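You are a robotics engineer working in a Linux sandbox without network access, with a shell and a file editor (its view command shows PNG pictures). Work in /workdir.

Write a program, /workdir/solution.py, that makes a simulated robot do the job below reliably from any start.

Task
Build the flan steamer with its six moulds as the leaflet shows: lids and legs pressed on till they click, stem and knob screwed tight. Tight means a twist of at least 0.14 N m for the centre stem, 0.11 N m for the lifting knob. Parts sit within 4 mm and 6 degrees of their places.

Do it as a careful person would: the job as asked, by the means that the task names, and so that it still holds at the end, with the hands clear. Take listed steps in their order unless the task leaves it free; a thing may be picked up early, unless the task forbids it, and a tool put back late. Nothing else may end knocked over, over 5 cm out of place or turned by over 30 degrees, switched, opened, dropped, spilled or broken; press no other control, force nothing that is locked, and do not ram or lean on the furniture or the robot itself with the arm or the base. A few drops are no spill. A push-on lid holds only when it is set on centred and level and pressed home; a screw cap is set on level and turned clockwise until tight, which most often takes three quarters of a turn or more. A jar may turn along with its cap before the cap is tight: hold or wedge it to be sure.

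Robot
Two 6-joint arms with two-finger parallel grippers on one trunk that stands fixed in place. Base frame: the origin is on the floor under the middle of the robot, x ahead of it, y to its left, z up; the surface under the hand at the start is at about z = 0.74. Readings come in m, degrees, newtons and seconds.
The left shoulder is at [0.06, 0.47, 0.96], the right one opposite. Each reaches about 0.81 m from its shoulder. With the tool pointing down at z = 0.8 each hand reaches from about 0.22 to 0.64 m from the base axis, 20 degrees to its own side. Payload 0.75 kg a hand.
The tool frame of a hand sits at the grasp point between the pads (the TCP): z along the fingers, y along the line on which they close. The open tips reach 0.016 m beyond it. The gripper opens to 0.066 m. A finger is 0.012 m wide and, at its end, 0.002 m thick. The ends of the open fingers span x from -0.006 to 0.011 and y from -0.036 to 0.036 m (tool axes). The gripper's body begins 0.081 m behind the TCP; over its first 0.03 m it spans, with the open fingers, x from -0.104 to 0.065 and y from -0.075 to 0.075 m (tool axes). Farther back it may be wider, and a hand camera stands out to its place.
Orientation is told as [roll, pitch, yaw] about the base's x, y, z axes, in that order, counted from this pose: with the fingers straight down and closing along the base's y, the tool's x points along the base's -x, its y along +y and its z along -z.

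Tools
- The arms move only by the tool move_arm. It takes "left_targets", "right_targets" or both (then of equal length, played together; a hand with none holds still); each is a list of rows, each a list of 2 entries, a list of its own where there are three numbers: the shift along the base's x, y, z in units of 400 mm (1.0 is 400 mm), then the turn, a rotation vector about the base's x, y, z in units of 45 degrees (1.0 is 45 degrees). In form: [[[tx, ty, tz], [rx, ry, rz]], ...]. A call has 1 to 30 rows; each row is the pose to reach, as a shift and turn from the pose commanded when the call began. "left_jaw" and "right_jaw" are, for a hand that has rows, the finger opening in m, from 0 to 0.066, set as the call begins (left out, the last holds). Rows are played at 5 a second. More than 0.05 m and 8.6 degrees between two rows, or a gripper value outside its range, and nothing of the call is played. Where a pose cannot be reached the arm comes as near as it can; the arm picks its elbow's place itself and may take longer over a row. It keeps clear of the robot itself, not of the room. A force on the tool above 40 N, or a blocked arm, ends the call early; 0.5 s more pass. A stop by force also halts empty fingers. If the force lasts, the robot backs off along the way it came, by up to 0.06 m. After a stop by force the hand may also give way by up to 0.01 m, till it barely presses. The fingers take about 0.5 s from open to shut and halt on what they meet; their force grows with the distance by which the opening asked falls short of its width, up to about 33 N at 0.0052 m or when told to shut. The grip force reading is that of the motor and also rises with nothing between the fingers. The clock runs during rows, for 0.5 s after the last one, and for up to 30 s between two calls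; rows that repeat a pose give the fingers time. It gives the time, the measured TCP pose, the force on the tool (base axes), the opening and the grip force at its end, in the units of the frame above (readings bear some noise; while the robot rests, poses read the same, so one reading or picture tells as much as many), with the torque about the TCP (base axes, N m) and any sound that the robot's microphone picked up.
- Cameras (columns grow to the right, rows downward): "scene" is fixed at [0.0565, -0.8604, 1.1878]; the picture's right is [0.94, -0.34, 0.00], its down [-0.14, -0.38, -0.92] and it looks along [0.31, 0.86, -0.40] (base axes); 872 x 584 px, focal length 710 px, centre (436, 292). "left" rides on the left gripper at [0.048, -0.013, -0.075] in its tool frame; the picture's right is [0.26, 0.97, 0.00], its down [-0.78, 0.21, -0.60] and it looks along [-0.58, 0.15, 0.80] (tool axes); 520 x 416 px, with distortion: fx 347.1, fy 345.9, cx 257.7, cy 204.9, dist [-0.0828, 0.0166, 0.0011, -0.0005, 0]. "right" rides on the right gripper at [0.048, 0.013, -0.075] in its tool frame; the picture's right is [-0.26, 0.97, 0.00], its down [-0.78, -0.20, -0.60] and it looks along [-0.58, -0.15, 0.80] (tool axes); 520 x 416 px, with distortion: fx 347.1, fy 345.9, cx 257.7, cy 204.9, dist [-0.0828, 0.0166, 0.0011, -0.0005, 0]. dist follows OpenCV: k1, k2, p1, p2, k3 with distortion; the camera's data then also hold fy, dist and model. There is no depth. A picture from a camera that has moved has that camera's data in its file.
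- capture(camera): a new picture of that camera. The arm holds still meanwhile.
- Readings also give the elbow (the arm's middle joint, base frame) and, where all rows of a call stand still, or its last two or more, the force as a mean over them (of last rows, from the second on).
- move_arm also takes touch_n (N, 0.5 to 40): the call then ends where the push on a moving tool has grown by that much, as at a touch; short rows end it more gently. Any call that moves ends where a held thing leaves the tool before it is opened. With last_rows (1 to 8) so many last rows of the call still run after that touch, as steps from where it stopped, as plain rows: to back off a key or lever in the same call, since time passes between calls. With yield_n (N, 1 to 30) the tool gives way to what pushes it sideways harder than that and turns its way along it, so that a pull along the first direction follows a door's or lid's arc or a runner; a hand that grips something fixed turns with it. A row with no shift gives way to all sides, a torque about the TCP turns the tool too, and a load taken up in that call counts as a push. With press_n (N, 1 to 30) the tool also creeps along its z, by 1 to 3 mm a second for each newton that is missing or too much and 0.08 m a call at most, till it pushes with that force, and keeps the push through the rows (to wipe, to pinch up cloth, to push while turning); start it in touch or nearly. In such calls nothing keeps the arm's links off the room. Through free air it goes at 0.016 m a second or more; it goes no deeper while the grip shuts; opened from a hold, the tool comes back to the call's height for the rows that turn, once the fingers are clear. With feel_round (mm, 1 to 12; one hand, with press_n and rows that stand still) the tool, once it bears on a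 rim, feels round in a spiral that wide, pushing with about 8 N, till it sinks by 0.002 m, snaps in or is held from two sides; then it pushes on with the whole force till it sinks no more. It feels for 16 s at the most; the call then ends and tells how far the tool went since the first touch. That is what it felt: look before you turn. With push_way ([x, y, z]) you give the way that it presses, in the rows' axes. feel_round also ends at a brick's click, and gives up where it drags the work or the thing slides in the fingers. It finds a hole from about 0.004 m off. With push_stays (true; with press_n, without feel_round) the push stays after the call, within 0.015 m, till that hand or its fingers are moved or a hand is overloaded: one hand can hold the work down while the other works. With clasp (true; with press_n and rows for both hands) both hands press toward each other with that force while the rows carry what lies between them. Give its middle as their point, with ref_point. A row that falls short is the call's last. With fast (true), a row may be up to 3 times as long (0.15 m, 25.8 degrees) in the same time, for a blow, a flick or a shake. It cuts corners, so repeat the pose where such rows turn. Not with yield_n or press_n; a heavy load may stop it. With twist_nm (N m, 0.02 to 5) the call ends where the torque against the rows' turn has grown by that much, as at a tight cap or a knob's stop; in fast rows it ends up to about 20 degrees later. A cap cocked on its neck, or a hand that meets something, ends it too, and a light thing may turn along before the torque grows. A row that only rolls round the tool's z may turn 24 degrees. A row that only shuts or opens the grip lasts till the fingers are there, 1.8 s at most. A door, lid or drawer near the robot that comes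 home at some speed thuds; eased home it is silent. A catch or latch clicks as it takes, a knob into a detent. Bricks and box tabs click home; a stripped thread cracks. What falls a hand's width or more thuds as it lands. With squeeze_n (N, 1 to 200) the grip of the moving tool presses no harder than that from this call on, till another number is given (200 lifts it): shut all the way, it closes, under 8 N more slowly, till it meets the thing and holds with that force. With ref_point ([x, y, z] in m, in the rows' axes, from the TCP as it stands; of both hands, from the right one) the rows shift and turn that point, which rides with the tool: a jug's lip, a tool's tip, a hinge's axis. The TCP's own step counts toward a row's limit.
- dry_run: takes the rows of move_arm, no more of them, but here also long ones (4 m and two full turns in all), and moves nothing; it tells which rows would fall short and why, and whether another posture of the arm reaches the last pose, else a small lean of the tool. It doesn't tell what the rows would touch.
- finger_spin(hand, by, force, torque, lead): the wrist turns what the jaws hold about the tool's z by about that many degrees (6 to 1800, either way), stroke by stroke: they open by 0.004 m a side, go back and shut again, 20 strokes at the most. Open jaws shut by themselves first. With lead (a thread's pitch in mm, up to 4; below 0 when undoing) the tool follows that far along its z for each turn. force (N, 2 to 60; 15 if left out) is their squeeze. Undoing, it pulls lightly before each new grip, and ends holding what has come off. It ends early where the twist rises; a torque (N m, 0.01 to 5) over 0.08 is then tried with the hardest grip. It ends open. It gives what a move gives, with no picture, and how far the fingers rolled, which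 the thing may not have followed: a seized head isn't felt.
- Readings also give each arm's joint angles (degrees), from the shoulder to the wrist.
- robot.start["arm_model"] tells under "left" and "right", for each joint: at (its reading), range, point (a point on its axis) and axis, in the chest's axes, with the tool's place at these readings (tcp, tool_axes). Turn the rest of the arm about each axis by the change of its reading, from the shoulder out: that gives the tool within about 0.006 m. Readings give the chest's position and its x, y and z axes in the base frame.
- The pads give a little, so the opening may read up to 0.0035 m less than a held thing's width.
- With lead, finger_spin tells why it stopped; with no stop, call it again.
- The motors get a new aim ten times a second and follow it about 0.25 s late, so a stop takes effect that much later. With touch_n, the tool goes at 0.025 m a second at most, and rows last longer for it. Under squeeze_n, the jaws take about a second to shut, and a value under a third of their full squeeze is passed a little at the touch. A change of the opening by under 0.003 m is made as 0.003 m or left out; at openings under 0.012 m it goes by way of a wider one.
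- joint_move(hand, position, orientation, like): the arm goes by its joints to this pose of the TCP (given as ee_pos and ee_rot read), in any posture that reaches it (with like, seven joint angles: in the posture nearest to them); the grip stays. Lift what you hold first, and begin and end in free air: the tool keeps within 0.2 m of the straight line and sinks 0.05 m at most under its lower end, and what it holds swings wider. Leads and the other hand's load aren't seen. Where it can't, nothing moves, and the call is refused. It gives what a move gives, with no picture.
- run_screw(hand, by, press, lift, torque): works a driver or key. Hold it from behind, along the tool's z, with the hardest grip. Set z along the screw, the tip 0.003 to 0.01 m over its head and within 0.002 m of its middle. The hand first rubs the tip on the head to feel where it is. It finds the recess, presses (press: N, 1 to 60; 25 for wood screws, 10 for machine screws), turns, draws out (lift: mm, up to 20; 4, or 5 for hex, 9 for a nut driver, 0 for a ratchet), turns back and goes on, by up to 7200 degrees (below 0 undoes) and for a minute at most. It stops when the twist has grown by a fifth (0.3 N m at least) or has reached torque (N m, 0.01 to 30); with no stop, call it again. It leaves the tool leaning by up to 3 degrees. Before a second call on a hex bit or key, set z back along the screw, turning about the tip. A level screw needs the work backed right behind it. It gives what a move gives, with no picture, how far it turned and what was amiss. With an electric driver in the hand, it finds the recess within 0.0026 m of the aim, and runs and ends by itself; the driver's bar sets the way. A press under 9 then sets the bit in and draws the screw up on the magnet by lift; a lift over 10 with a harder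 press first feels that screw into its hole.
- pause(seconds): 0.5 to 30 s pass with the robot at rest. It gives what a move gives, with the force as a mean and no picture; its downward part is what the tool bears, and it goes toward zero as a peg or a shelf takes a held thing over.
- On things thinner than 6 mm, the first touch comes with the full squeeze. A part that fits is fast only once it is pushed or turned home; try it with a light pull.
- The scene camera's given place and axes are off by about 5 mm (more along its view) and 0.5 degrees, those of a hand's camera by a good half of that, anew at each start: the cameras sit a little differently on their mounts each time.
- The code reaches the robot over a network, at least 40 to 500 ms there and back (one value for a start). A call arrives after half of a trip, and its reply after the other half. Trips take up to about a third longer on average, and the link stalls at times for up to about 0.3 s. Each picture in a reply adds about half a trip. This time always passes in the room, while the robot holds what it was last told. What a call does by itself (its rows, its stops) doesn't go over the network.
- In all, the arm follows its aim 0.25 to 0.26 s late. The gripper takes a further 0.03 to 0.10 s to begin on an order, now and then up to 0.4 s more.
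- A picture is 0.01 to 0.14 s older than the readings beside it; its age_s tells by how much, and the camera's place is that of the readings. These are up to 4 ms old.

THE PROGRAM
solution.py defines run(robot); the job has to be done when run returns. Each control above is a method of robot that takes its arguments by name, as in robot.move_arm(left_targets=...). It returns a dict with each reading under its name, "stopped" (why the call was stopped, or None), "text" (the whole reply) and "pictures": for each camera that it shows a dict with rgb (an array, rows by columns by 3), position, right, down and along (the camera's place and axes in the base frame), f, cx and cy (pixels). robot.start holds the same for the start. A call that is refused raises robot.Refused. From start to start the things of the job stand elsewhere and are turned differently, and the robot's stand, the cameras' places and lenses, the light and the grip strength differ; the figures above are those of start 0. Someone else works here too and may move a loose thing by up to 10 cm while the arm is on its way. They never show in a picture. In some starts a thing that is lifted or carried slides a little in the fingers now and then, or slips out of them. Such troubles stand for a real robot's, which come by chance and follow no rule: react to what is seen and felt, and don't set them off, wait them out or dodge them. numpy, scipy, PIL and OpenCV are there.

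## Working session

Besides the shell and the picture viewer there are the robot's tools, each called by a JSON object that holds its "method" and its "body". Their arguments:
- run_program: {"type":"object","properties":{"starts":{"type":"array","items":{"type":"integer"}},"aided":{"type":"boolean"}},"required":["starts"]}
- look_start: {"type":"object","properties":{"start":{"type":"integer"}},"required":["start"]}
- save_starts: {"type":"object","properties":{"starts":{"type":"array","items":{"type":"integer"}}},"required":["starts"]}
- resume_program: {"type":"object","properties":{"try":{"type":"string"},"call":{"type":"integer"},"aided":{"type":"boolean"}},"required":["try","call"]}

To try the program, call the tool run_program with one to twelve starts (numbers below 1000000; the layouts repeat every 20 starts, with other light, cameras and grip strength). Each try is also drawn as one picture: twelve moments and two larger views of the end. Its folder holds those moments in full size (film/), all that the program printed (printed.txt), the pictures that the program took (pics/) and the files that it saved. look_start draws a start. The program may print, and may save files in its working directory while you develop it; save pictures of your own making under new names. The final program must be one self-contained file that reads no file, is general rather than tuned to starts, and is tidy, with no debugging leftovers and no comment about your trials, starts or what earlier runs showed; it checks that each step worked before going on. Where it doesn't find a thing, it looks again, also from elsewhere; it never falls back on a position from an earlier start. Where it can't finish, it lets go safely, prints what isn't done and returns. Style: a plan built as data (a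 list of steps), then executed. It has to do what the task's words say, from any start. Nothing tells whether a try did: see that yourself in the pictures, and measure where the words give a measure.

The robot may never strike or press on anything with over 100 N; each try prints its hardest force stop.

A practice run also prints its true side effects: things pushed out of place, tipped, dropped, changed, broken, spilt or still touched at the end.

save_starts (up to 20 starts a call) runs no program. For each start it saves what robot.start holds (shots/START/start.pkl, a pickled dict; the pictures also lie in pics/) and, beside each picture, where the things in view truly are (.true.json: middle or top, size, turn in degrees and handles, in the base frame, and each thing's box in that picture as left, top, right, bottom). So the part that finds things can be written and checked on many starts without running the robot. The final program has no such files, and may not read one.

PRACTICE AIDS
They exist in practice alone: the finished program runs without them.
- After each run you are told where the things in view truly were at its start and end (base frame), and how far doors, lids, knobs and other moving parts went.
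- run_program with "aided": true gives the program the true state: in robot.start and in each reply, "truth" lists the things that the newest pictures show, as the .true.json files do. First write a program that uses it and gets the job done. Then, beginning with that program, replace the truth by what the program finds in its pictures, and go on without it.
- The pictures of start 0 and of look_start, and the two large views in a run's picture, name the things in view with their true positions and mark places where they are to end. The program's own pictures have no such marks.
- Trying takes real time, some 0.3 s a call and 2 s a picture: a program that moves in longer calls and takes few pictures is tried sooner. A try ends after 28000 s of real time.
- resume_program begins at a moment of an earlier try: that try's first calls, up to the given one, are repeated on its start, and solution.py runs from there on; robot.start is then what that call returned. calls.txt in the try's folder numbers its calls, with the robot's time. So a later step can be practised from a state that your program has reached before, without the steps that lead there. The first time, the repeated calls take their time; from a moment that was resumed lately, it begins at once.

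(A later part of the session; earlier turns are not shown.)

```bash
cd /workdir; ls; cat build.sh; wc -l src/*
```

```text
__pycache__
a1.py
a2.py
a3.py
build.sh
dev.py
ex
exp.py
explib.py
f1.py
f2.py
g1.py
g2.py
g3.py
g4.py
g5.py
g6.py
g7.py
h1.py
h2.py
h3.py
kin.py
mont.py
old
pics
runs
shots
solution.py
src
start0
tmp
vis0.py
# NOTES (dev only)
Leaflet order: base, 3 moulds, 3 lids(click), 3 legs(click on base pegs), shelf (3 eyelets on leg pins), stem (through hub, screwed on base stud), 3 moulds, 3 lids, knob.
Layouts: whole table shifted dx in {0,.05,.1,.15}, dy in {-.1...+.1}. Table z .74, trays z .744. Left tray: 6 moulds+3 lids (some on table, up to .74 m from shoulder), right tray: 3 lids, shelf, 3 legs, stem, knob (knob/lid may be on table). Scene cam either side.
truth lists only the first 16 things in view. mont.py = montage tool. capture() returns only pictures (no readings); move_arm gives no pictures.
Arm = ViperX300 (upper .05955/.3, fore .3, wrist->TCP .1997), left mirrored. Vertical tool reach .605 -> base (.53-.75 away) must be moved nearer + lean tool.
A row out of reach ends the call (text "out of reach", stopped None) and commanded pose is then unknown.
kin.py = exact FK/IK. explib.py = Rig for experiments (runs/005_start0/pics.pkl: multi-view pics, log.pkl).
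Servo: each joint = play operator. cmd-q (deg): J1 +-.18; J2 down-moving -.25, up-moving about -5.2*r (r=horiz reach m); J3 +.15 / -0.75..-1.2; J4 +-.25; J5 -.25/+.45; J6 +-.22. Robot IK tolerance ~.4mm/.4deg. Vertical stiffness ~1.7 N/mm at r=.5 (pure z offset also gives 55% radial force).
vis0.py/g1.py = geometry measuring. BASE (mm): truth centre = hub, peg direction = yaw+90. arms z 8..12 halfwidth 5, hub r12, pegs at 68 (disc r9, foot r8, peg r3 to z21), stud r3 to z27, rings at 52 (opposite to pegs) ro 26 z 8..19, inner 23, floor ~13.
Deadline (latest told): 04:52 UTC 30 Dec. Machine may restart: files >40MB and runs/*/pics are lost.
True vs read pose: constant joint offsets (up to 3.5deg, TCP pos err small) + small flex + camera mount (~3mm) explain to .5mm/.15deg -> self-calibrate with EKF.
DESIGN: src/*.py concatenated by build.sh. One EKF (arm offsets/flex/mount/play + 6dof parts, parent = world/hand/part), edge-model fitting. Move base near table edge first; lean tool outward about closing axis when out of reach; relay far moulds.
#!/bin/bash
# build.sh [experiment file]: dev build; without argument the final build
cd /workdir
if [ -z "$1" ]; then cat $(ls src/*.py | grep -v 90_dev) > solution.py; else cat src/*.py "$@" > solution.py; fi
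python -m py_compile solution.py && wc -l solution.py
  138 src/10_geom.py
  124 src/20_shapes.py
  347 src/30_vision.py
   97 src/35_finding.py
  177 src/40_arm.py
  124 src/50_room.py
  168 src/60_planning.py
  472 src/70_job.py
   30 src/90_dev.py
 1677 total
```

```bash
cd /workdir; cat src/00* src/10_geom.py src/20_shapes.py
```

```text
"""Builds the two-tier flan steamer with both arms.

The parts are found and followed by fitting their edges to the pictures. The same fit learns how
far the arms truly are from their readings. The job itself is the list PLAN at the end.
"""
import contextlib
import itertools
from typing import NamedTuple

import cv2
import numpy as np
from scipy.spatial.transform import Rotation

MM = 1e-3
DEG = np.pi / 180
UP = np.array([0.0, 0.0, 1.0])
TABLE_Z = 0.74
TRAY_Z = 0.744


# ---------------------------------------------------------------- frames

def rot_x(a):
    c, s = np.cos(a), np.sin(a)
    return np.array([[1, 0, 0], [0, c, -s], [0, s, c]])


def rot_y(a):
    c, s = np.cos(a), np.sin(a)
    return np.array([[c, 0, s], [0, 1, 0], [-s, 0, c]])


def rot_z(a):
    c, s = np.cos(a), np.sin(a)
    return np.array([[c, -s, 0], [s, c, 0], [0, 0, 1]])


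def rot_exp(vector):
    return cv2.Rodrigues(np.array(vector, float))[0]


def rot_log(matrix):
    return Rotation.from_matrix(matrix).as_rotvec()


def turn_onto(a, b):
    """The smallest rotation that takes direction a to direction b."""
    axis = np.cross(a, b)
    return rot_exp(axis / (norm(axis) + 1e-12) * np.arctan2(norm(axis), a @ b))


def frame(p=(0, 0, 0), rotation=np.eye(3)):
    pose = np.eye(4)
    pose[:3, :3], pose[:3, 3] = rotation, p
    return pose


def inverse(pose):
    return frame(-pose[:3, 3] @ pose[:3, :3], pose[:3, :3].T)


def apply(pose, points):
    return np.asarray(points) @ pose[:3, :3].T + pose[:3, 3]


def shifted(pose, by):
    return frame(by) @ pose


def norm(v):
    return np.linalg.norm(v, axis=-1)


def wrap(angle, period=2 * np.pi):
    return (angle + period / 2) % period - period / 2


def bearing(v):
    return np.arctan2(v[1], v[0])


def tilt(pose):
    return np.arccos(np.clip(pose[2, 2], -1, 1))


def twists(pose):
    """Twists about the base origin for shifts along and turns about a frame's own axes."""
    axes = pose[:3, :3]
    return np.block([[axes, np.cross(pose[:3, 3], axes.T).T], [np.zeros((3, 3)), axes]])


def cross(a, b):
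    return a[..., [1, 2, 0]] * b[..., [2, 0, 1]] - a[..., [2, 0, 1]] * b[..., [1, 2, 0]]


def small_move(x):
    return frame(x[:3], rot_exp(x[3:]))


# ---------------------------------------------------------------- arm geometry

SIDE = {"left": -1, "right": 1}
UPPER_ARM = np.array([0.05955, 0.0, 0.3])
FOREARM = 0.3
HAND = 0.1997
FINGERS_DOWN = np.diag([-1.0, 1.0, -1.0])


def tool_axes(yaw, lean=0.0):
    """Fingers down, closing level, camera looking along yaw; lean swings the tips that way."""
    return rot_z(yaw) @ rot_y(-lean) @ FINGERS_DOWN


def forward(shoulder, q):
    """The tool's pose, and each joint's axis and a point on it."""
    waist = rot_z(q[0])
    elbow = shoulder + waist @ rot_y(q[1]) @ UPPER_ARM
    fore = waist @ rot_y(q[1] + q[2] - np.pi / 2) @ rot_x(q[3])
    wrist = elbow + fore[:, 0] * FOREARM
    hand = fore @ rot_y(q[4]) @ rot_x(q[5])
    axes = np.array([UP, waist[:, 1], waist[:, 1], fore[:, 0], fore[:, 1], hand[:, 0]])
    points = np.array([shoulder, shoulder, elbow, wrist, wrist, wrist])
    return frame(wrist + hand[:, 0] * HAND, hand @ rot_y(np.pi / 2)), axes, points


def joints_for(shoulder, pose):
    """Joint angles for a tool pose, elbow up; the arm is straight where the pose is out of reach."""
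    wrist = pose[:3, 3] - pose[:3, 2] * HAND - shoulder
    upper, crook = norm(UPPER_ARM), np.arctan2(UPPER_ARM[0], UPPER_ARM[2])
    cosine = np.clip((wrist @ wrist - upper ** 2 - FOREARM ** 2) / (2 * upper * FOREARM), -1, 1)
    bend = np.arccos(cosine)
    rise = np.arctan2(FOREARM * np.sin(bend), upper + FOREARM * cosine)
    q = [bearing(wrist), np.arctan2(norm(wrist[:2]), wrist[2]) - rise - crook, bend + crook]
    m = (rot_z(q[0]) @ rot_y(q[1] + q[2] - np.pi / 2)).T @ pose[:3, :3] @ rot_y(-np.pi / 2)
    return np.array(q + [np.arctan2(m[1, 0], -m[2, 0]), np.arccos(np.clip(m[0, 0], -1, 1)),
                         np.arctan2(m[0, 1], m[0, 2])])


# ---------------------------------------------------------------- shapes of the parts

def slices(profile):
    """Radii and heights of discs, at most 15 mm apart, that together bound a turned body."""
    found = {}
    for a, b in zip(profile, profile[1:]):
        for r, z in np.linspace(a[:2], b[:2], 2 + int(abs(b[1] - a[1]) / 15)):
            found[round(z)] = max(r, found.get(round(z), 0))
    return [(r, z) for z, r in found.items() if r > 0]


class Shape:
    """A part made of turned bodies and flat bars, given in mm with the origin under its middle.

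    A body is (x, y, profile). The profile runs from the bottom up the outside and down the inside
    as (radius, height, weight); the weight says how well that corner shows as an edge.
    A bar is (bearing, from radius, to radius, half width, bottom, top). An octagon is (radius, height).
    """

    def __init__(self, bodies, bars=(), octagons=()):
        self.octagons = MM * np.array(octagons)
        self.circles = np.array([(x * MM, y * MM, r * MM, z * MM, w)
                                 for x, y, profile in bodies for r, z, w in profile if w])
        self.bands = MM * np.array([(x, y, a[0], a[1], b[0], b[1] + 0.01 * (a[1] == b[1]))
                                    for x, y, profile in bodies for a, b in zip(profile, profile[1:])])
        self.discs = MM * np.array([(x, y, z, r) for x, y, profile in bodies for r, z in slices(profile)])
        self.bars = [(rot_z(bar[0]), *(MM * np.array(bar[1:]))) for bar in bars]
        self.radius = (norm(self.bands[:, :2]) + self.bands[:, [2, 4]].max(1)).max()
        self.height = self.bands[:, [3, 5]].max()

    def edges(self, eye, step):
        """Points, tangents and weights of the edges seen from eye, hidden ones included."""
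        found = []

        def add_line(a, b, weight):
            n = max(2, int(norm(b - a) / step))
            along = (np.arange(n)[:, None] + 0.5) / n
            found.append((a + along * (b - a), np.tile((b - a) / norm(b - a), (n, 1)), np.full(n, weight)))

        for x, y, r, z, weight in self.circles:
            n = max(10, int(2 * np.pi * r / step))
            a = np.arange(n) * 2 * np.pi / n
            found.append((np.c_[x + r * np.cos(a), y + r * np.sin(a), np.full(n, z)],
                          np.c_[-np.sin(a), np.cos(a), np.zeros(n)], np.full(n, weight)))
        for x, y, r0, z0, r1, z1 in self.bands:
            if z1 - z0 < 4 * MM:
                continue
            cosine = (r0 + (r1 - r0) * (eye[2] - z0) / (z1 - z0)) / norm(eye[:2] - (x, y))
            for sign in (-1, 1) if abs(cosine) < 0.97 else ():
                out = rot_z(bearing(eye[:2] - (x, y)) + sign * np.arccos(cosine))[:, 0]
                add_line((x, y, z0) + out * r0, (x, y, z1) + out * r1, 1.0)
        for turn, start, end, half, _, top in self.bars:
            for y in (-half, half):
                add_line(turn @ (start, y, top), turn @ (end, y, top), 1.0)
        for (r, z), k in itertools.product(self.octagons, range(8)):
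            add_line(rot_z((k - 0.5) * 45 * DEG) @ (r, 0, z), rot_z((k + 0.5) * 45 * DEG) @ (r, 0, z), 1.0)
        return [np.concatenate(column) for column in zip(*found)]

    def hides(self, points, eye, skip=0.8 * MM):
        """Which of the points this part hides from eye."""
        ray = eye - points
        ray /= norm(ray)[:, None]
        ray[np.abs(ray[:, 2]) < 1e-6, 2] = 1e-6
        x, y, r0, z0, r1, z1 = self.bands.T[:, :, None]
        t0, t1 = (z0 - points[:, 2]) / ray[:, 2], (z1 - points[:, 2]) / ray[:, 2]
        near, far = np.maximum(np.minimum(t0, t1), skip), np.maximum(t0, t1)
        slope = (r1 - r0) / (z1 - z0)
        dx, dy, r, dr = points[:, 0] - x, points[:, 1] - y, r0 + slope * (points[:, 2] - z0), slope * ray[:, 2]
        a = ray[:, 0] ** 2 + ray[:, 1] ** 2 - dr ** 2 + 1e-12
        b = dx * ray[:, 0] + dy * ray[:, 1] - r * dr
        gaps = np.array([np.hypot(dx + t * ray[:, 0], dy + t * ray[:, 1]) - (r + t * dr)
                         for t in (near, far, np.clip(-b / a, near, far))])
        hidden = ((far > near) & (gaps.min(0) < -0.02 * MM) & (gaps.max(0) > -0.02 * MM)).any(0)
        for turn, _, end, half, bottom, top in self.bars:
            for z in (bottom, top):
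                t = (z - points[:, 2]) / ray[:, 2]
                hit = (points + t[:, None] * ray) @ turn
                hidden |= (t > skip) & (hit[:, 0] > 0) & (hit[:, 0] < end) & (np.abs(hit[:, 1]) < half)
        return hidden


SPOKES = [k * 120 * DEG for k in range(3)]
PEGS = [rot_z(a) @ (68, 0, 0) for a in SPOKES]
SEATS = [rot_z(a) @ (-52, 0, 0) for a in SPOKES]


def spider(z, hub, spoke_end):
    """The base or the shelf: three seats and three spokes whose underside lies at z."""
    seat = [(0, z, 0), (26, z, 0.4), (26.1, z + 10, 1), (24, z + 10, 0), (23, z + 9, 0.4),
            (23, z + 3.6, 0.7), (0, z + 3.6, 0)]
    bodies = [(0, 0, hub)] + [(*p[:2], spoke_end) for p in PEGS] + [(*p[:2], seat) for p in SEATS]
    bars = [(a, 13, 60, 5, z, z + 3) for a in SPOKES] + [(a + np.pi, 13, 26, 5, z, z + 3) for a in SPOKES]
    return Shape(bodies, bars)


SHAPES = {
    "base": spider(10, [(0, 10, 0), (12, 10, 0), (12, 13, 0), (2.9, 13, 0.6), (2.9, 26, 0), (2, 27, 0.3), (0, 27, 0)],
                   [(0, 0, 0), (7.8, 0, 0), (7.8, 10, 0), (9, 10, 0), (9.1, 13, 1), (2.9, 13, 0.6), (2.9, 21, 0.3),
                    (2, 22, 0), (0, 22, 0)]),
    "shelf": spider(0, [(6.5, 0, 0), (11, 0, 0), (11, 3, 0.3), (11, 24, 1), (8, 24, 0), (6.5, 22.6, 0.7), (6.5, 0, 0)],
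                    [(3.5, 0, 0), (9, 0, 0.5), (9, 6, 1), (5, 6, 0.4), (3.5, 4.3, 0.6), (3.5, 0, 0)]),
    "mould": Shape([(0, 0, [(0, 0, 0), (20, 0, 0), (21.7, 3, 0.4), (27, 35, 0), (27.1, 42, 1), (24.2, 42, 1),
                            (19.2, 4.5, 0.4), (0, 4.5, 0)])]),
    "lid": Shape([(0, 0, [(0, 0, 0), (30.5, 0, 0.8), (30.5, 8, 1), (8.5, 10, 0.5), (9, 20.5, 0.6), (7.5, 22, 0),
                          (0, 22, 0)])]),
    "leg": Shape([(0, 0, [(0, 0, 0), (7, 0, 1), (7, 68, 1), (2.9, 68, 0.4), (2.9, 76, 0.3), (2, 77, 0), (0, 77, 0)])]),
    "stem": Shape([(0, 0, [(0, 0, 0), (6, 0, 1), (6, 92, 0), (11.8, 92, 1), (11.8, 144, 1), (2.8, 144, 0.4),
                           (2.8, 154, 0.3), (0, 154, 0)])]),
    "knob": Shape([(0, 0, [(0, 0, 0), (10.5, 0, 0.5), (10.5, 14.5, 0), (18.4, 14.5, 0), (18.4, 18, 0), (18.4, 21, 0),
                           (18.4, 24, 0), (0, 28, 0)])], octagons=[(20, 14.5), (20, 24)]),
}


# Corners of the near and the far finger as the right camera sees them, in mm from the pad's plane:
# the first four are its outline round the tip, the rest its mount.
FINGERS = MM * np.array([
    [(15.7, 14.3, -16.1), (9.2, 0.1, 16.6), (-1.5, 0.2, 17.2), (-20.6, 5.3, -41.4),
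     (24, 8, -39), (26, 30, -40), (16, 36, -53), (-10, 30, -60), (-22, 4, -60)],
    [(15.3, -13.3, -15.3), (8.8, 0.4, 16.5), (-1.7, 0.1, 17.1), (-17.8, -3.3, -35.2),
     (20, -1, -35), (22, -32, -33), (17, -40, -42), (-10, -30, -70), (-22, -2, -70)]])
PAD_MIDDLE = 3 * MM
TIP = 17 * MM

cat: 'src/00*': No such file or directory
```

```bash
cd /workdir; cat src/30_vision.py src/35_finding.py
```

```text
# ---------------------------------------------------------------- pictures

def sample(image, uv):
    """The image's values at pixel positions of any shape; zero outside it."""
    flat = uv.reshape(-1, 2).astype(np.float32)
    count, width = len(flat), 4096 if len(flat) > 4096 else max(len(flat), 1)
    flat = np.resize(flat, (max(1, -(-count // width)), width, 2))
    values = cv2.remap(image, flat, None, cv2.INTER_LINEAR)
    return values.reshape(-1, *image.shape[2:])[:count].reshape(uv.shape[:-1] + image.shape[2:])


def picture_pose(picture):
    axes = np.c_[picture["right"], picture["down"], picture["along"]]
    return frame(picture["position"], Rotation.from_matrix(axes).as_matrix())


class View:
    """One picture, with its lens, its edge maps and the node that carries the camera."""

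    def __init__(self, picture, camera, opening):
        self.camera = camera
        self.reading = picture_pose(picture) @ inverse(camera.local)
        self.rgb = np.asarray(picture["rgb"])
        self.focal = np.array([picture["f"], picture.get("fy", picture["f"])])
        self.centre = np.array([picture["cx"], picture["cy"]])
        self.dist = np.array(picture.get("dist", np.zeros(5)))
        self.smooth = cv2.GaussianBlur(self.rgb.astype(np.float32), (0, 0), 0.7)
        levels = np.sqrt(self.smooth + 12) * 22
        gx, gy = cv2.Scharr(levels, -1, 1, 0) / 32, cv2.Scharr(levels, -1, 0, 1) / 32
        self.tensor = np.dstack([(gx * gx).sum(2), (gx * gy).sum(2), (gy * gy).sum(2)])
        self.floor = max(3.0, 1.6 * np.sqrt(np.median(self.tensor[..., 0] + self.tensor[..., 2])))
        self.inside = np.pad(np.ones(np.subtract(self.rgb.shape[:2], 6), np.float32), 3)
        self.clear, self.opening = self.inside.copy(), opening
        self.fields = {}

    def recalled(self):
        """Sets the arm's reading to the one that it had for this picture."""
        self.camera.parent.read(self.reading)
        return self

    def project(self, points, pose=None):
        pose = self.camera.pose() if pose is None else pose
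        local = (points - pose[:3, 3]) @ pose[:3, :3]
        depth = np.maximum(local[..., 2], MM)
        x, y = np.clip(local[..., 0] / depth, -1.6, 1.6), np.clip(local[..., 1] / depth, -1.6, 1.6)
        k1, k2, p1, p2 = self.dist[:4]
        r2 = x * x + y * y
        radial = 1 + r2 * (k1 + r2 * k2)
        return np.stack([x * radial + 2 * p1 * x * y + p2 * (r2 + 2 * x * x),
                         y * radial + p1 * (r2 + 2 * y * y) + 2 * p2 * x * y], -1) * self.focal + self.centre

    def shows(self, points):
        """Which points are in the picture and not behind a finger."""
        uv = self.project(points)
        between_pads = np.abs(apply(inverse(self.camera.parent.pose()), points)[:, 1]) < self.opening / 2 + 2 * MM
        return np.where(between_pads, sample(self.inside, uv), sample(self.clear, uv)) > 0.99

    def project_edges(self, points, tangents, pose=None):
        """Pixel positions and unit normals of edge points."""
        pose = self.camera.pose() if pose is None else pose
        uv = self.project(points, pose)
        along = self.project(points + 1e-4 * tangents, pose) - uv
        along /= norm(along)[..., None] + 1e-12
        return uv, np.stack([along[..., 1], -along[..., 0]], -1)

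    def agreement(self, uv, normals, blur):
        """About 1 where the picture has an edge across the normal, 0 in blank or cluttered places."""
        if blur not in self.fields:
            xx, xy, yy = cv2.split(self.tensor)
            peak = cv2.dilate(xx + yy, np.ones((3, 3), np.uint8))
            weight = self.clear * ((xx + yy) / (peak + 1e-6)) ** 2 / (peak + (1.5 * self.floor) ** 2)
            field = np.dstack([(xx - yy) * weight, 2 * xy * weight])
            self.fields[blur] = cv2.GaussianBlur(field, (0, 0), blur) * np.hypot(1, 1.5 * blur)
        values = sample(self.fields[blur], uv)
        nx, ny = normals[..., 0], normals[..., 1]
        return np.minimum(values[..., 0] * (nx * nx - ny * ny) + values[..., 1] * 2 * nx * ny, 1)

    def nearest_edges(self, uv, normals, reach):
        """For each point the offset along its normal to the best edge nearby, and how sure it is."""
        offsets = np.arange(-reach - 0.5, reach + 0.51, 0.5)
        t = sample(self.tensor, uv[:, None] + offsets[:, None] * normals[:, None])
        nx, ny = normals[:, :1], normals[:, 1:]
        across = np.maximum(t[..., 0] * nx * nx + 2 * t[..., 1] * nx * ny + t[..., 2] * ny * ny, 0)
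        aligned = across > 0.75 * (t[..., 0] + t[..., 2])
        g = cv2.blur(np.sqrt(across), (3, 1))
        mid = g[:, 1:-1]
        peaks = (mid > g[:, :-2]) & (mid >= g[:, 2:]) & (mid > self.floor) & aligned[:, 1:-1]
        merit = peaks * np.minimum(mid, 5 * self.floor) * np.exp(-(offsets[1:-1] / reach) ** 2)
        rows, best = np.arange(len(uv)), merit.argmax(1) + 1
        a, b, c = g[rows, best - 1], g[rows, best], g[rows, best + 1]
        offset = offsets[best] + np.clip(0.25 * (a - c) / np.minimum(a - 2 * b + c, -1e-6), -0.5, 0.5)
        return offset, (merit.max(1) > 0) * np.minimum(b / (3 * self.floor), 1)


# ---------------------------------------------------------------- what is known, and how well

class Belief:
    """Mean and covariance of small corrections to all poses and to the arms' readings."""

    def __init__(self):
        self.x = np.zeros(0)
        self.cov = np.zeros((0, 0))

    def add(self, sigmas):
        span = slice(len(self.x), len(self.x) + len(sigmas))
        self.x = np.r_[self.x, np.zeros(len(sigmas))]
        self.cov = np.pad(self.cov, (0, len(sigmas)))
        self.loosen(span, sigmas)
        return span

    def loosen(self, span, sigmas):
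        self.cov[span, span] += np.diag(np.square(sigmas))

    def fade(self, span, keep, sigmas):
        """Keeps only this share of what is known about the span."""
        self.x[span] *= keep
        self.cov[span, :] *= keep
        self.cov[:, span] *= keep
        self.loosen(span, np.sqrt(1 - keep ** 2) * np.asarray(sigmas))

    def snapshot(self):
        return self.x.copy(), self.cov.copy()

    def restore(self, snapshot):
        self.x, self.cov = (array.copy() for array in snapshot)

    def solve(self, prior, jacobian, residual, weight):
        """Best state for measurements linearised at the present one, and the covariance it takes off."""
        used = np.flatnonzero(np.abs(jacobian).sum(0))
        j = jacobian[:, used]
        info = j.T @ (j * weight[:, None])
        spread = self.cov[:, used]
        mix = np.linalg.inv(np.eye(len(used)) + info @ spread[used])
        pull = mix @ (j.T @ (weight * (j @ (self.x - prior)[used] - residual)))
        return prior + spread @ pull, spread @ mix @ info @ spread.T, pull @ spread[used] @ pull


def spread(across, along, tip, turn):
    """Sigmas of a pose in its own axes, from mm and degrees."""
    return np.array([across * MM, across * MM, along * MM, tip * DEG, tip * DEG, turn * DEG])


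class Node:
    """A frame that stands in the room or rides on another one."""

    def __init__(self, belief, parent, local, sigmas):
        self.belief, self.parent, self.local = belief, parent, local
        self.span = belief.add(sigmas)

    def relative(self):
        return self.local @ small_move(self.belief.x[self.span])

    def pose(self):
        return self.parent.pose() @ self.relative() if self.parent else self.relative()

    def place(self):
        return self.pose()[:3, 3]

    def jacobian(self):
        j = self.parent.jacobian() if self.parent else np.zeros((6, len(self.belief.x)))
        j[:, self.span] = twists(self.pose())
        return j

    def put(self, parent, local, sigmas):
        self.parent, self.local = parent, local
        self.belief.fade(self.span, 0.0, sigmas)

    def loosen(self, sigmas, about=None):
        """Adds doubt along and about the node's own axes, or those of another frame."""
        mix = np.eye(6) if about is None else twists(inverse(self.pose()) @ about)
        self.belief.cov[self.span, self.span] += mix * np.square(sigmas) @ mix.T


class Part(Node):
    def __init__(self, belief, kind, pose, sigmas):
        super().__init__(belief, None, pose, sigmas)
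        self.kind, self.shape = kind, SHAPES[kind]

    def rides_on(self, node):
        return self is node or isinstance(self.parent, Part) and self.parent.rides_on(node)


class Tool:
    """An arm's true tool frame: the read joints plus fixed offsets, flex under weight, and play."""

    OFFSET = DEG * np.array([1.0, 1.2, 1.8, 3.0, 2.5, 3.0])
    FLEX = DEG * np.array([0.01, 0.8, 1.0, 4.0, 5.0, 0.01])
    PLAY = DEG * np.array([0.05, 0.06, 0.08, 0.15, 0.15, 0.15])

    def __init__(self, belief, shoulder):
        self.belief, self.shoulder = belief, shoulder
        self.offset, self.flex, self.play = (belief.add(s) for s in (self.OFFSET, self.FLEX, self.PLAY))
        self.q = None

    def load(self, q):
        """Gravity's torque on the joints, in kg m."""
        pose, axes, points = forward(self.shoulder, q)
        masses = [(0.5, points[2], 2), (0.8, points[3], 3), (0.9, apply(pose, (-0.01, 0, -0.1)), 6)]
        return sum(mass * (axes * cross(at - points, -UP)).sum(1) * (np.arange(6) < joints)
                   for mass, at, joints in masses)

    def read(self, pose):
        q = joints_for(self.shoulder, pose)
        if self.q is not None:
            self.belief.fade(self.play, np.exp(-np.abs(q - self.q).max() / (15 * DEG)), self.PLAY)
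        self.q, self.torque = q, self.load(q)

    def error(self, torque):
        x = self.belief.x
        return x[self.offset] + x[self.flex] * torque + x[self.play]

    def pose(self):
        return forward(self.shoulder, self.q + self.error(self.torque))[0]

    def jacobian(self):
        _, axes, points = forward(self.shoulder, self.q + self.error(self.torque))
        j = np.zeros((6, len(self.belief.x)))
        j[:, self.offset] = j[:, self.play] = np.c_[np.cross(points, axes), axes].T
        j[:, self.flex] = j[:, self.play] * self.torque
        return j

    def reading_for(self, pose):
        """The joint readings at which the tool truly has this pose."""
        q = joints_for(self.shoulder, pose)
        return q - self.error(self.load(q))


# ---------------------------------------------------------------- fitting edges

def outline(view, part, others=(), pixels=3.0, pose=None):
    """The part's edges that the view can see: points and tangents in its frame, and weights."""
    pose = part.pose() if pose is None else pose
    eye = view.camera.place()
    middle = apply(pose, (0, 0, part.shape.height / 2))
    step = pixels * norm(eye - middle) / view.focal[0]
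    points, tangents, weights = part.shape.edges(apply(inverse(pose), eye), step)
    world = apply(pose, points)
    seen = np.flatnonzero(view.shows(world))
    for thing in [part] + [other for other in others if other is not part]:
        into = inverse(pose if thing is part else thing.pose())
        local, local_eye = apply(into, world[seen]), apply(into, eye)
        size = np.hypot(thing.shape.radius, thing.shape.height / 2)
        ray = local_eye - local
        near = norm(np.cross(ray, local - (0, 0, thing.shape.height / 2))) < size * norm(ray)
        if near.any():
            seen = np.delete(seen, np.flatnonzero(near)[thing.shape.hides(local[near], local_eye)])
    return points[seen], tangents[seen], weights[seen]


def balanced(weights, normals):
    """Weights that sum to one and keep long straight edges from outvoting the rest."""
    weights = weights / np.sqrt((normals @ normals.T) ** 16 @ weights + 1e-3)
    return weights / weights.sum()


def edge_rows(view, node, points, tangents):
    """Pixels and normals of a node's edge points, and how each pixel moves with the state."""
    pose, camera = node.pose(), view.camera.pose()
    world = apply(pose, points)
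    uv, normals = view.project_edges(world, tangents @ pose[:3, :3].T, camera)
    slope = ((view.project(world + 1e-5 * np.eye(3)[:, None], camera) - uv) * normals).sum(2).T / 1e-5
    return uv, normals, np.c_[slope, np.cross(world, slope)] @ (node.jacobian() - view.camera.jacobian())


def refine(view, outlines, prior, reaches=(3, 2, 2, 1.5, 1.5)):
    """Moves the state till the outlines lie on edges. Gives each node's share of matched edge,
    the covariance this takes off, and how surprising the new state is."""
    belief = view.camera.belief
    for reach in reaches:
        rows, shares = [], {}
        for node, (points, tangents, weights) in outlines.items():
            uv, normals, jacobian = edge_rows(view, node, points, tangents)
            offset, sure = view.nearest_edges(uv, normals, reach)
            trust = weights * sure * min(1.0, 120 / weights.sum())
            rows.append((jacobian, -offset, trust / (1 + (2.5 * offset / reach) ** 2)))
            shares[node] = balanced(weights, normals) @ ((sure > 0) & (np.abs(offset) < 0.9))
        belief.x, gain, surprise = belief.solve(prior, *(np.concatenate(column) for column in zip(*rows)))
    return shares, gain, surprise


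def best_shift(view, uv, normals, weights, reach, blur):
    """The shift of an outline in the picture, within reach, that puts most of it on edges."""
    steps = np.arange(-int(reach / blur), int(reach / blur) + 1) * blur
    shifts = np.stack(np.meshgrid(steps, steps), -1).reshape(-1, 2)
    scores = view.agreement(uv + shifts[:, None], normals, blur) @ weights / weights.sum()
    return scores.max(), shifts[scores.argmax()]


def search(view, outlines, prior, tries):
    """Tries states drawn from the belief, each slid to where it matches best; gives the best few."""
    belief = view.camera.belief
    thin = max(1, sum(len(o[0]) for o in outlines.values()) // 130)
    rows = [(*edge_rows(view, node, o[0][::thin], o[1][::thin]), o[2][::thin]) for node, o in outlines.items()]
    uv, normals, jacobian, weights = (np.concatenate(column) for column in zip(*rows))
    used = np.flatnonzero(np.abs(jacobian).sum(0))
    values, vectors = np.linalg.eigh(belief.cov[np.ix_(used, used)])
    root = vectors * np.sqrt(np.maximum(values, 0))
    doubt = norm(jacobian[:, used] @ root).max()
    blur = 1.0 if doubt < 6 else 2.0
    dice = np.random.default_rng(0)
    found = []
    for k in range(tries if doubt > 1.5 else 1):
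        draw = root @ dice.normal(size=len(used)) * (k > 0)
        slide = np.linalg.lstsq(normals, jacobian[:, used] @ draw, rcond=None)[0]
        moved = uv + normals * (jacobian[:, used] @ draw - normals @ slide)[:, None]
        score, shift = best_shift(view, moved, normals, weights, np.clip(3 * doubt, 2, 60), blur)
        found.append((score, ((moved + shift - uv) * normals).sum(1)))
    found.sort(key=lambda entry: -entry[0])
    return [belief.solve(prior, jacobian, -offsets, weights)[0] for _, offsets in found[:4]]


def fit(view, parts, others=(), need=0.55, tries=16):
    """Fits parts that hang together to a view; see fit_outlines."""
    def outlines():
        seen = {part: outline(view, part, others) for part in parts}
        return {part: o for part, o in seen.items() if o[2].sum() > 8}

    return fit_outlines(view, outlines, need, tries)


def fit_outlines(view, outlines, need, tries):
    """Changes the belief only if the outlines match the view well enough.
    Gives the share of them that matched, or None if too little of them is in view."""
    belief = view.camera.belief
    prior = belief.x.copy()

    def total(seen, shares):
        return np.average([shares[p] for p in seen], weights=[seen[p][2].sum() for p in seen])

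    seen = outlines()
    if sum(o[2].sum() for o in seen.values()) < 15:
        return None
    results = []
    for belief.x in search(view, seen, prior, tries):
        shares, _, surprise = refine(view, seen, prior, (4, 3, 2, 1.5))
        results.append((total(seen, shares) - 0.003 * surprise, belief.x))
    belief.x = max(results, key=lambda entry: entry[0])[1]
    seen = outlines() or seen
    shares, gain, surprise = refine(view, seen, prior, (2, 1.5, 1.5))
    share = total(seen, shares) - 0.003 * max(0, surprise - 20)
    if share < need:
        belief.x = prior
    else:
        belief.cov = belief.cov - (gain + gain.T) / 2
    return share




# ---------------------------------------------------------------- finding parts on the table

GRID = 2 * MM
CELL = 20
MAP = np.stack(np.meshgrid(0.16 + GRID * np.arange(19 * CELL), -0.72 + GRID * np.arange(36 * CELL), [TRAY_Z - MM],
                           indexing="ij"), -1)[:, :, 0]
SEAT = Shape([(0, 0, [(0, 7, 0), (26, 7, 0.4), (26.1, 17, 1), (24, 17, 0), (23, 16, 0.4), (23, 10.6, 0.7), (0, 10.6, 0)])])


def evidence(view, shape, area, rest=np.eye(4)):
    """For each place of the map within area: how much of the shape's outline there lies on edges,
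    and how much of it is in view. rest is how the shape lies on that place."""
    camera = view.camera.pose()
    eye = camera[:3, 3]
    result = np.zeros((2, *MAP.shape[:2]), np.float32)
    for i, j in itertools.product(range(0, MAP.shape[0], CELL), range(0, MAP.shape[1], CELL)):
        cell = np.s_[i:i + CELL, j:j + CELL]
        middle = MAP[cell].mean((0, 1))
        scale = view.focal[0] / norm(middle - eye)
        if not area[cell].any() or scale < 550 or (middle - eye) @ camera[:3, 2] < 0.6 * norm(middle - eye):
            continue
        pose = shifted(rest, middle)
        local_eye = apply(inverse(pose), eye)
        points, tangents, weights = shape.edges(local_eye, max(4 / scale, 3 * MM))
        seen = ~shape.hides(points, local_eye)
        points = apply(pose, points[seen])
        uv, normals = view.project_edges(points, tangents[seen] @ pose[:3, :3].T, camera)
        weights = balanced(weights[seen], normals)
        slopes = (view.project(points + MM * np.eye(3)[:2, None], camera) - uv) / MM
        uv = (uv + np.tensordot((MAP[cell] - middle)[..., :2], slopes, 1)).astype(np.float32)
        blur = np.clip(round(1.5 * scale * GRID) / 2, 1.5, 3.0)
        result[(0, *cell)] = view.agreement(uv, normals, blur) @ weights
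        result[(1, *cell)] = sample(view.clear, uv) @ weights
    return result


def score_map(views, shape, area, rest=np.eye(4)):
    """How well the views together show the shape at each place: about 0.6 where it is, 0.2 elsewhere."""
    matched = seen = 0
    for view in views:
        maps = evidence(view.recalled(), shape, area, rest)
        matched, seen = matched + cv2.dilate(maps[0], np.ones((3, 3), np.uint8)), seen + maps[1]
    return area * matched / (seen + 0.3)


def spider_map(seats):
    """From the score of single seats, the best score of three round each place, and their turn."""
    seats = cv2.dilate(seats, np.ones((3, 3), np.uint8))
    turns = np.arange(-60, 60, 3) * DEG
    scores = np.array([sum(np.roll(seats, -np.round((rot_z(turn) @ seat)[:2] * MM / GRID).astype(int), (0, 1))
                           for seat in SEATS) / 3 for turn in turns])
    return scores.max(0), turns[scores.argmax(0)]


def peaks(scores, count, apart):
    """The map's best places, as (score, index), no two of them nearer than apart."""
    scores, found = cv2.GaussianBlur(scores.astype(np.float32), (0, 0), 0.8), []
    for _ in range(count):
        index = np.unravel_index(scores.argmax(), scores.shape)
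        found.append((scores[index], index))
        scores[norm(MAP - MAP[index]) < apart] = 0
    return found


def table_picture(views):
    """The table's colours from above, one pixel for each place of the map."""
    layers = []
    for view in views:
        camera = view.recalled().camera.pose()
        uv, rays = view.project(MAP), MAP - camera[:3, 3]
        seen = (sample(view.clear, uv) > 0.99) & (rays @ camera[:3, 2] > 0.6 * norm(rays))
        layers.append(np.where(seen[..., None], sample(view.smooth, uv), np.inf))
    layers = np.sort(layers, 0)
    middle = np.isfinite(layers).sum(0, keepdims=True) // 2
    return np.nan_to_num(np.take_along_axis(layers, np.minimum(middle, len(views) - 1), 0)[0], posinf=0)


def patches(mask, least_area):
    """Convex outlines of the mask's large patches, as (column, row) corners, largest first."""
    mask = cv2.morphologyEx(mask.astype(np.uint8), cv2.MORPH_OPEN, np.ones((5, 5), np.uint8))
    found = cv2.findContours(mask, cv2.RETR_EXTERNAL, cv2.CHAIN_APPROX_SIMPLE)[0]
    return [cv2.convexHull(c)[:, 0] for c in sorted(found, key=cv2.contourArea, reverse=True)
            if cv2.contourArea(c) * GRID ** 2 > least_area]


def depth_inside(outlines):
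    """For each place of the map, how far inside the outlines it is; below zero outside."""
    mask = np.zeros(MAP.shape[:2], np.uint8)
    for corners in outlines:
        cv2.fillConvexPoly(mask, corners, 1)
    return GRID * (cv2.distanceTransform(mask, cv2.DIST_L2, 5) - cv2.distanceTransform(1 - mask, cv2.DIST_L2, 5))


def on_map(layer, points):
    return sample(layer, ((points - MAP[0, 0]) / GRID)[..., 1::-1])
```

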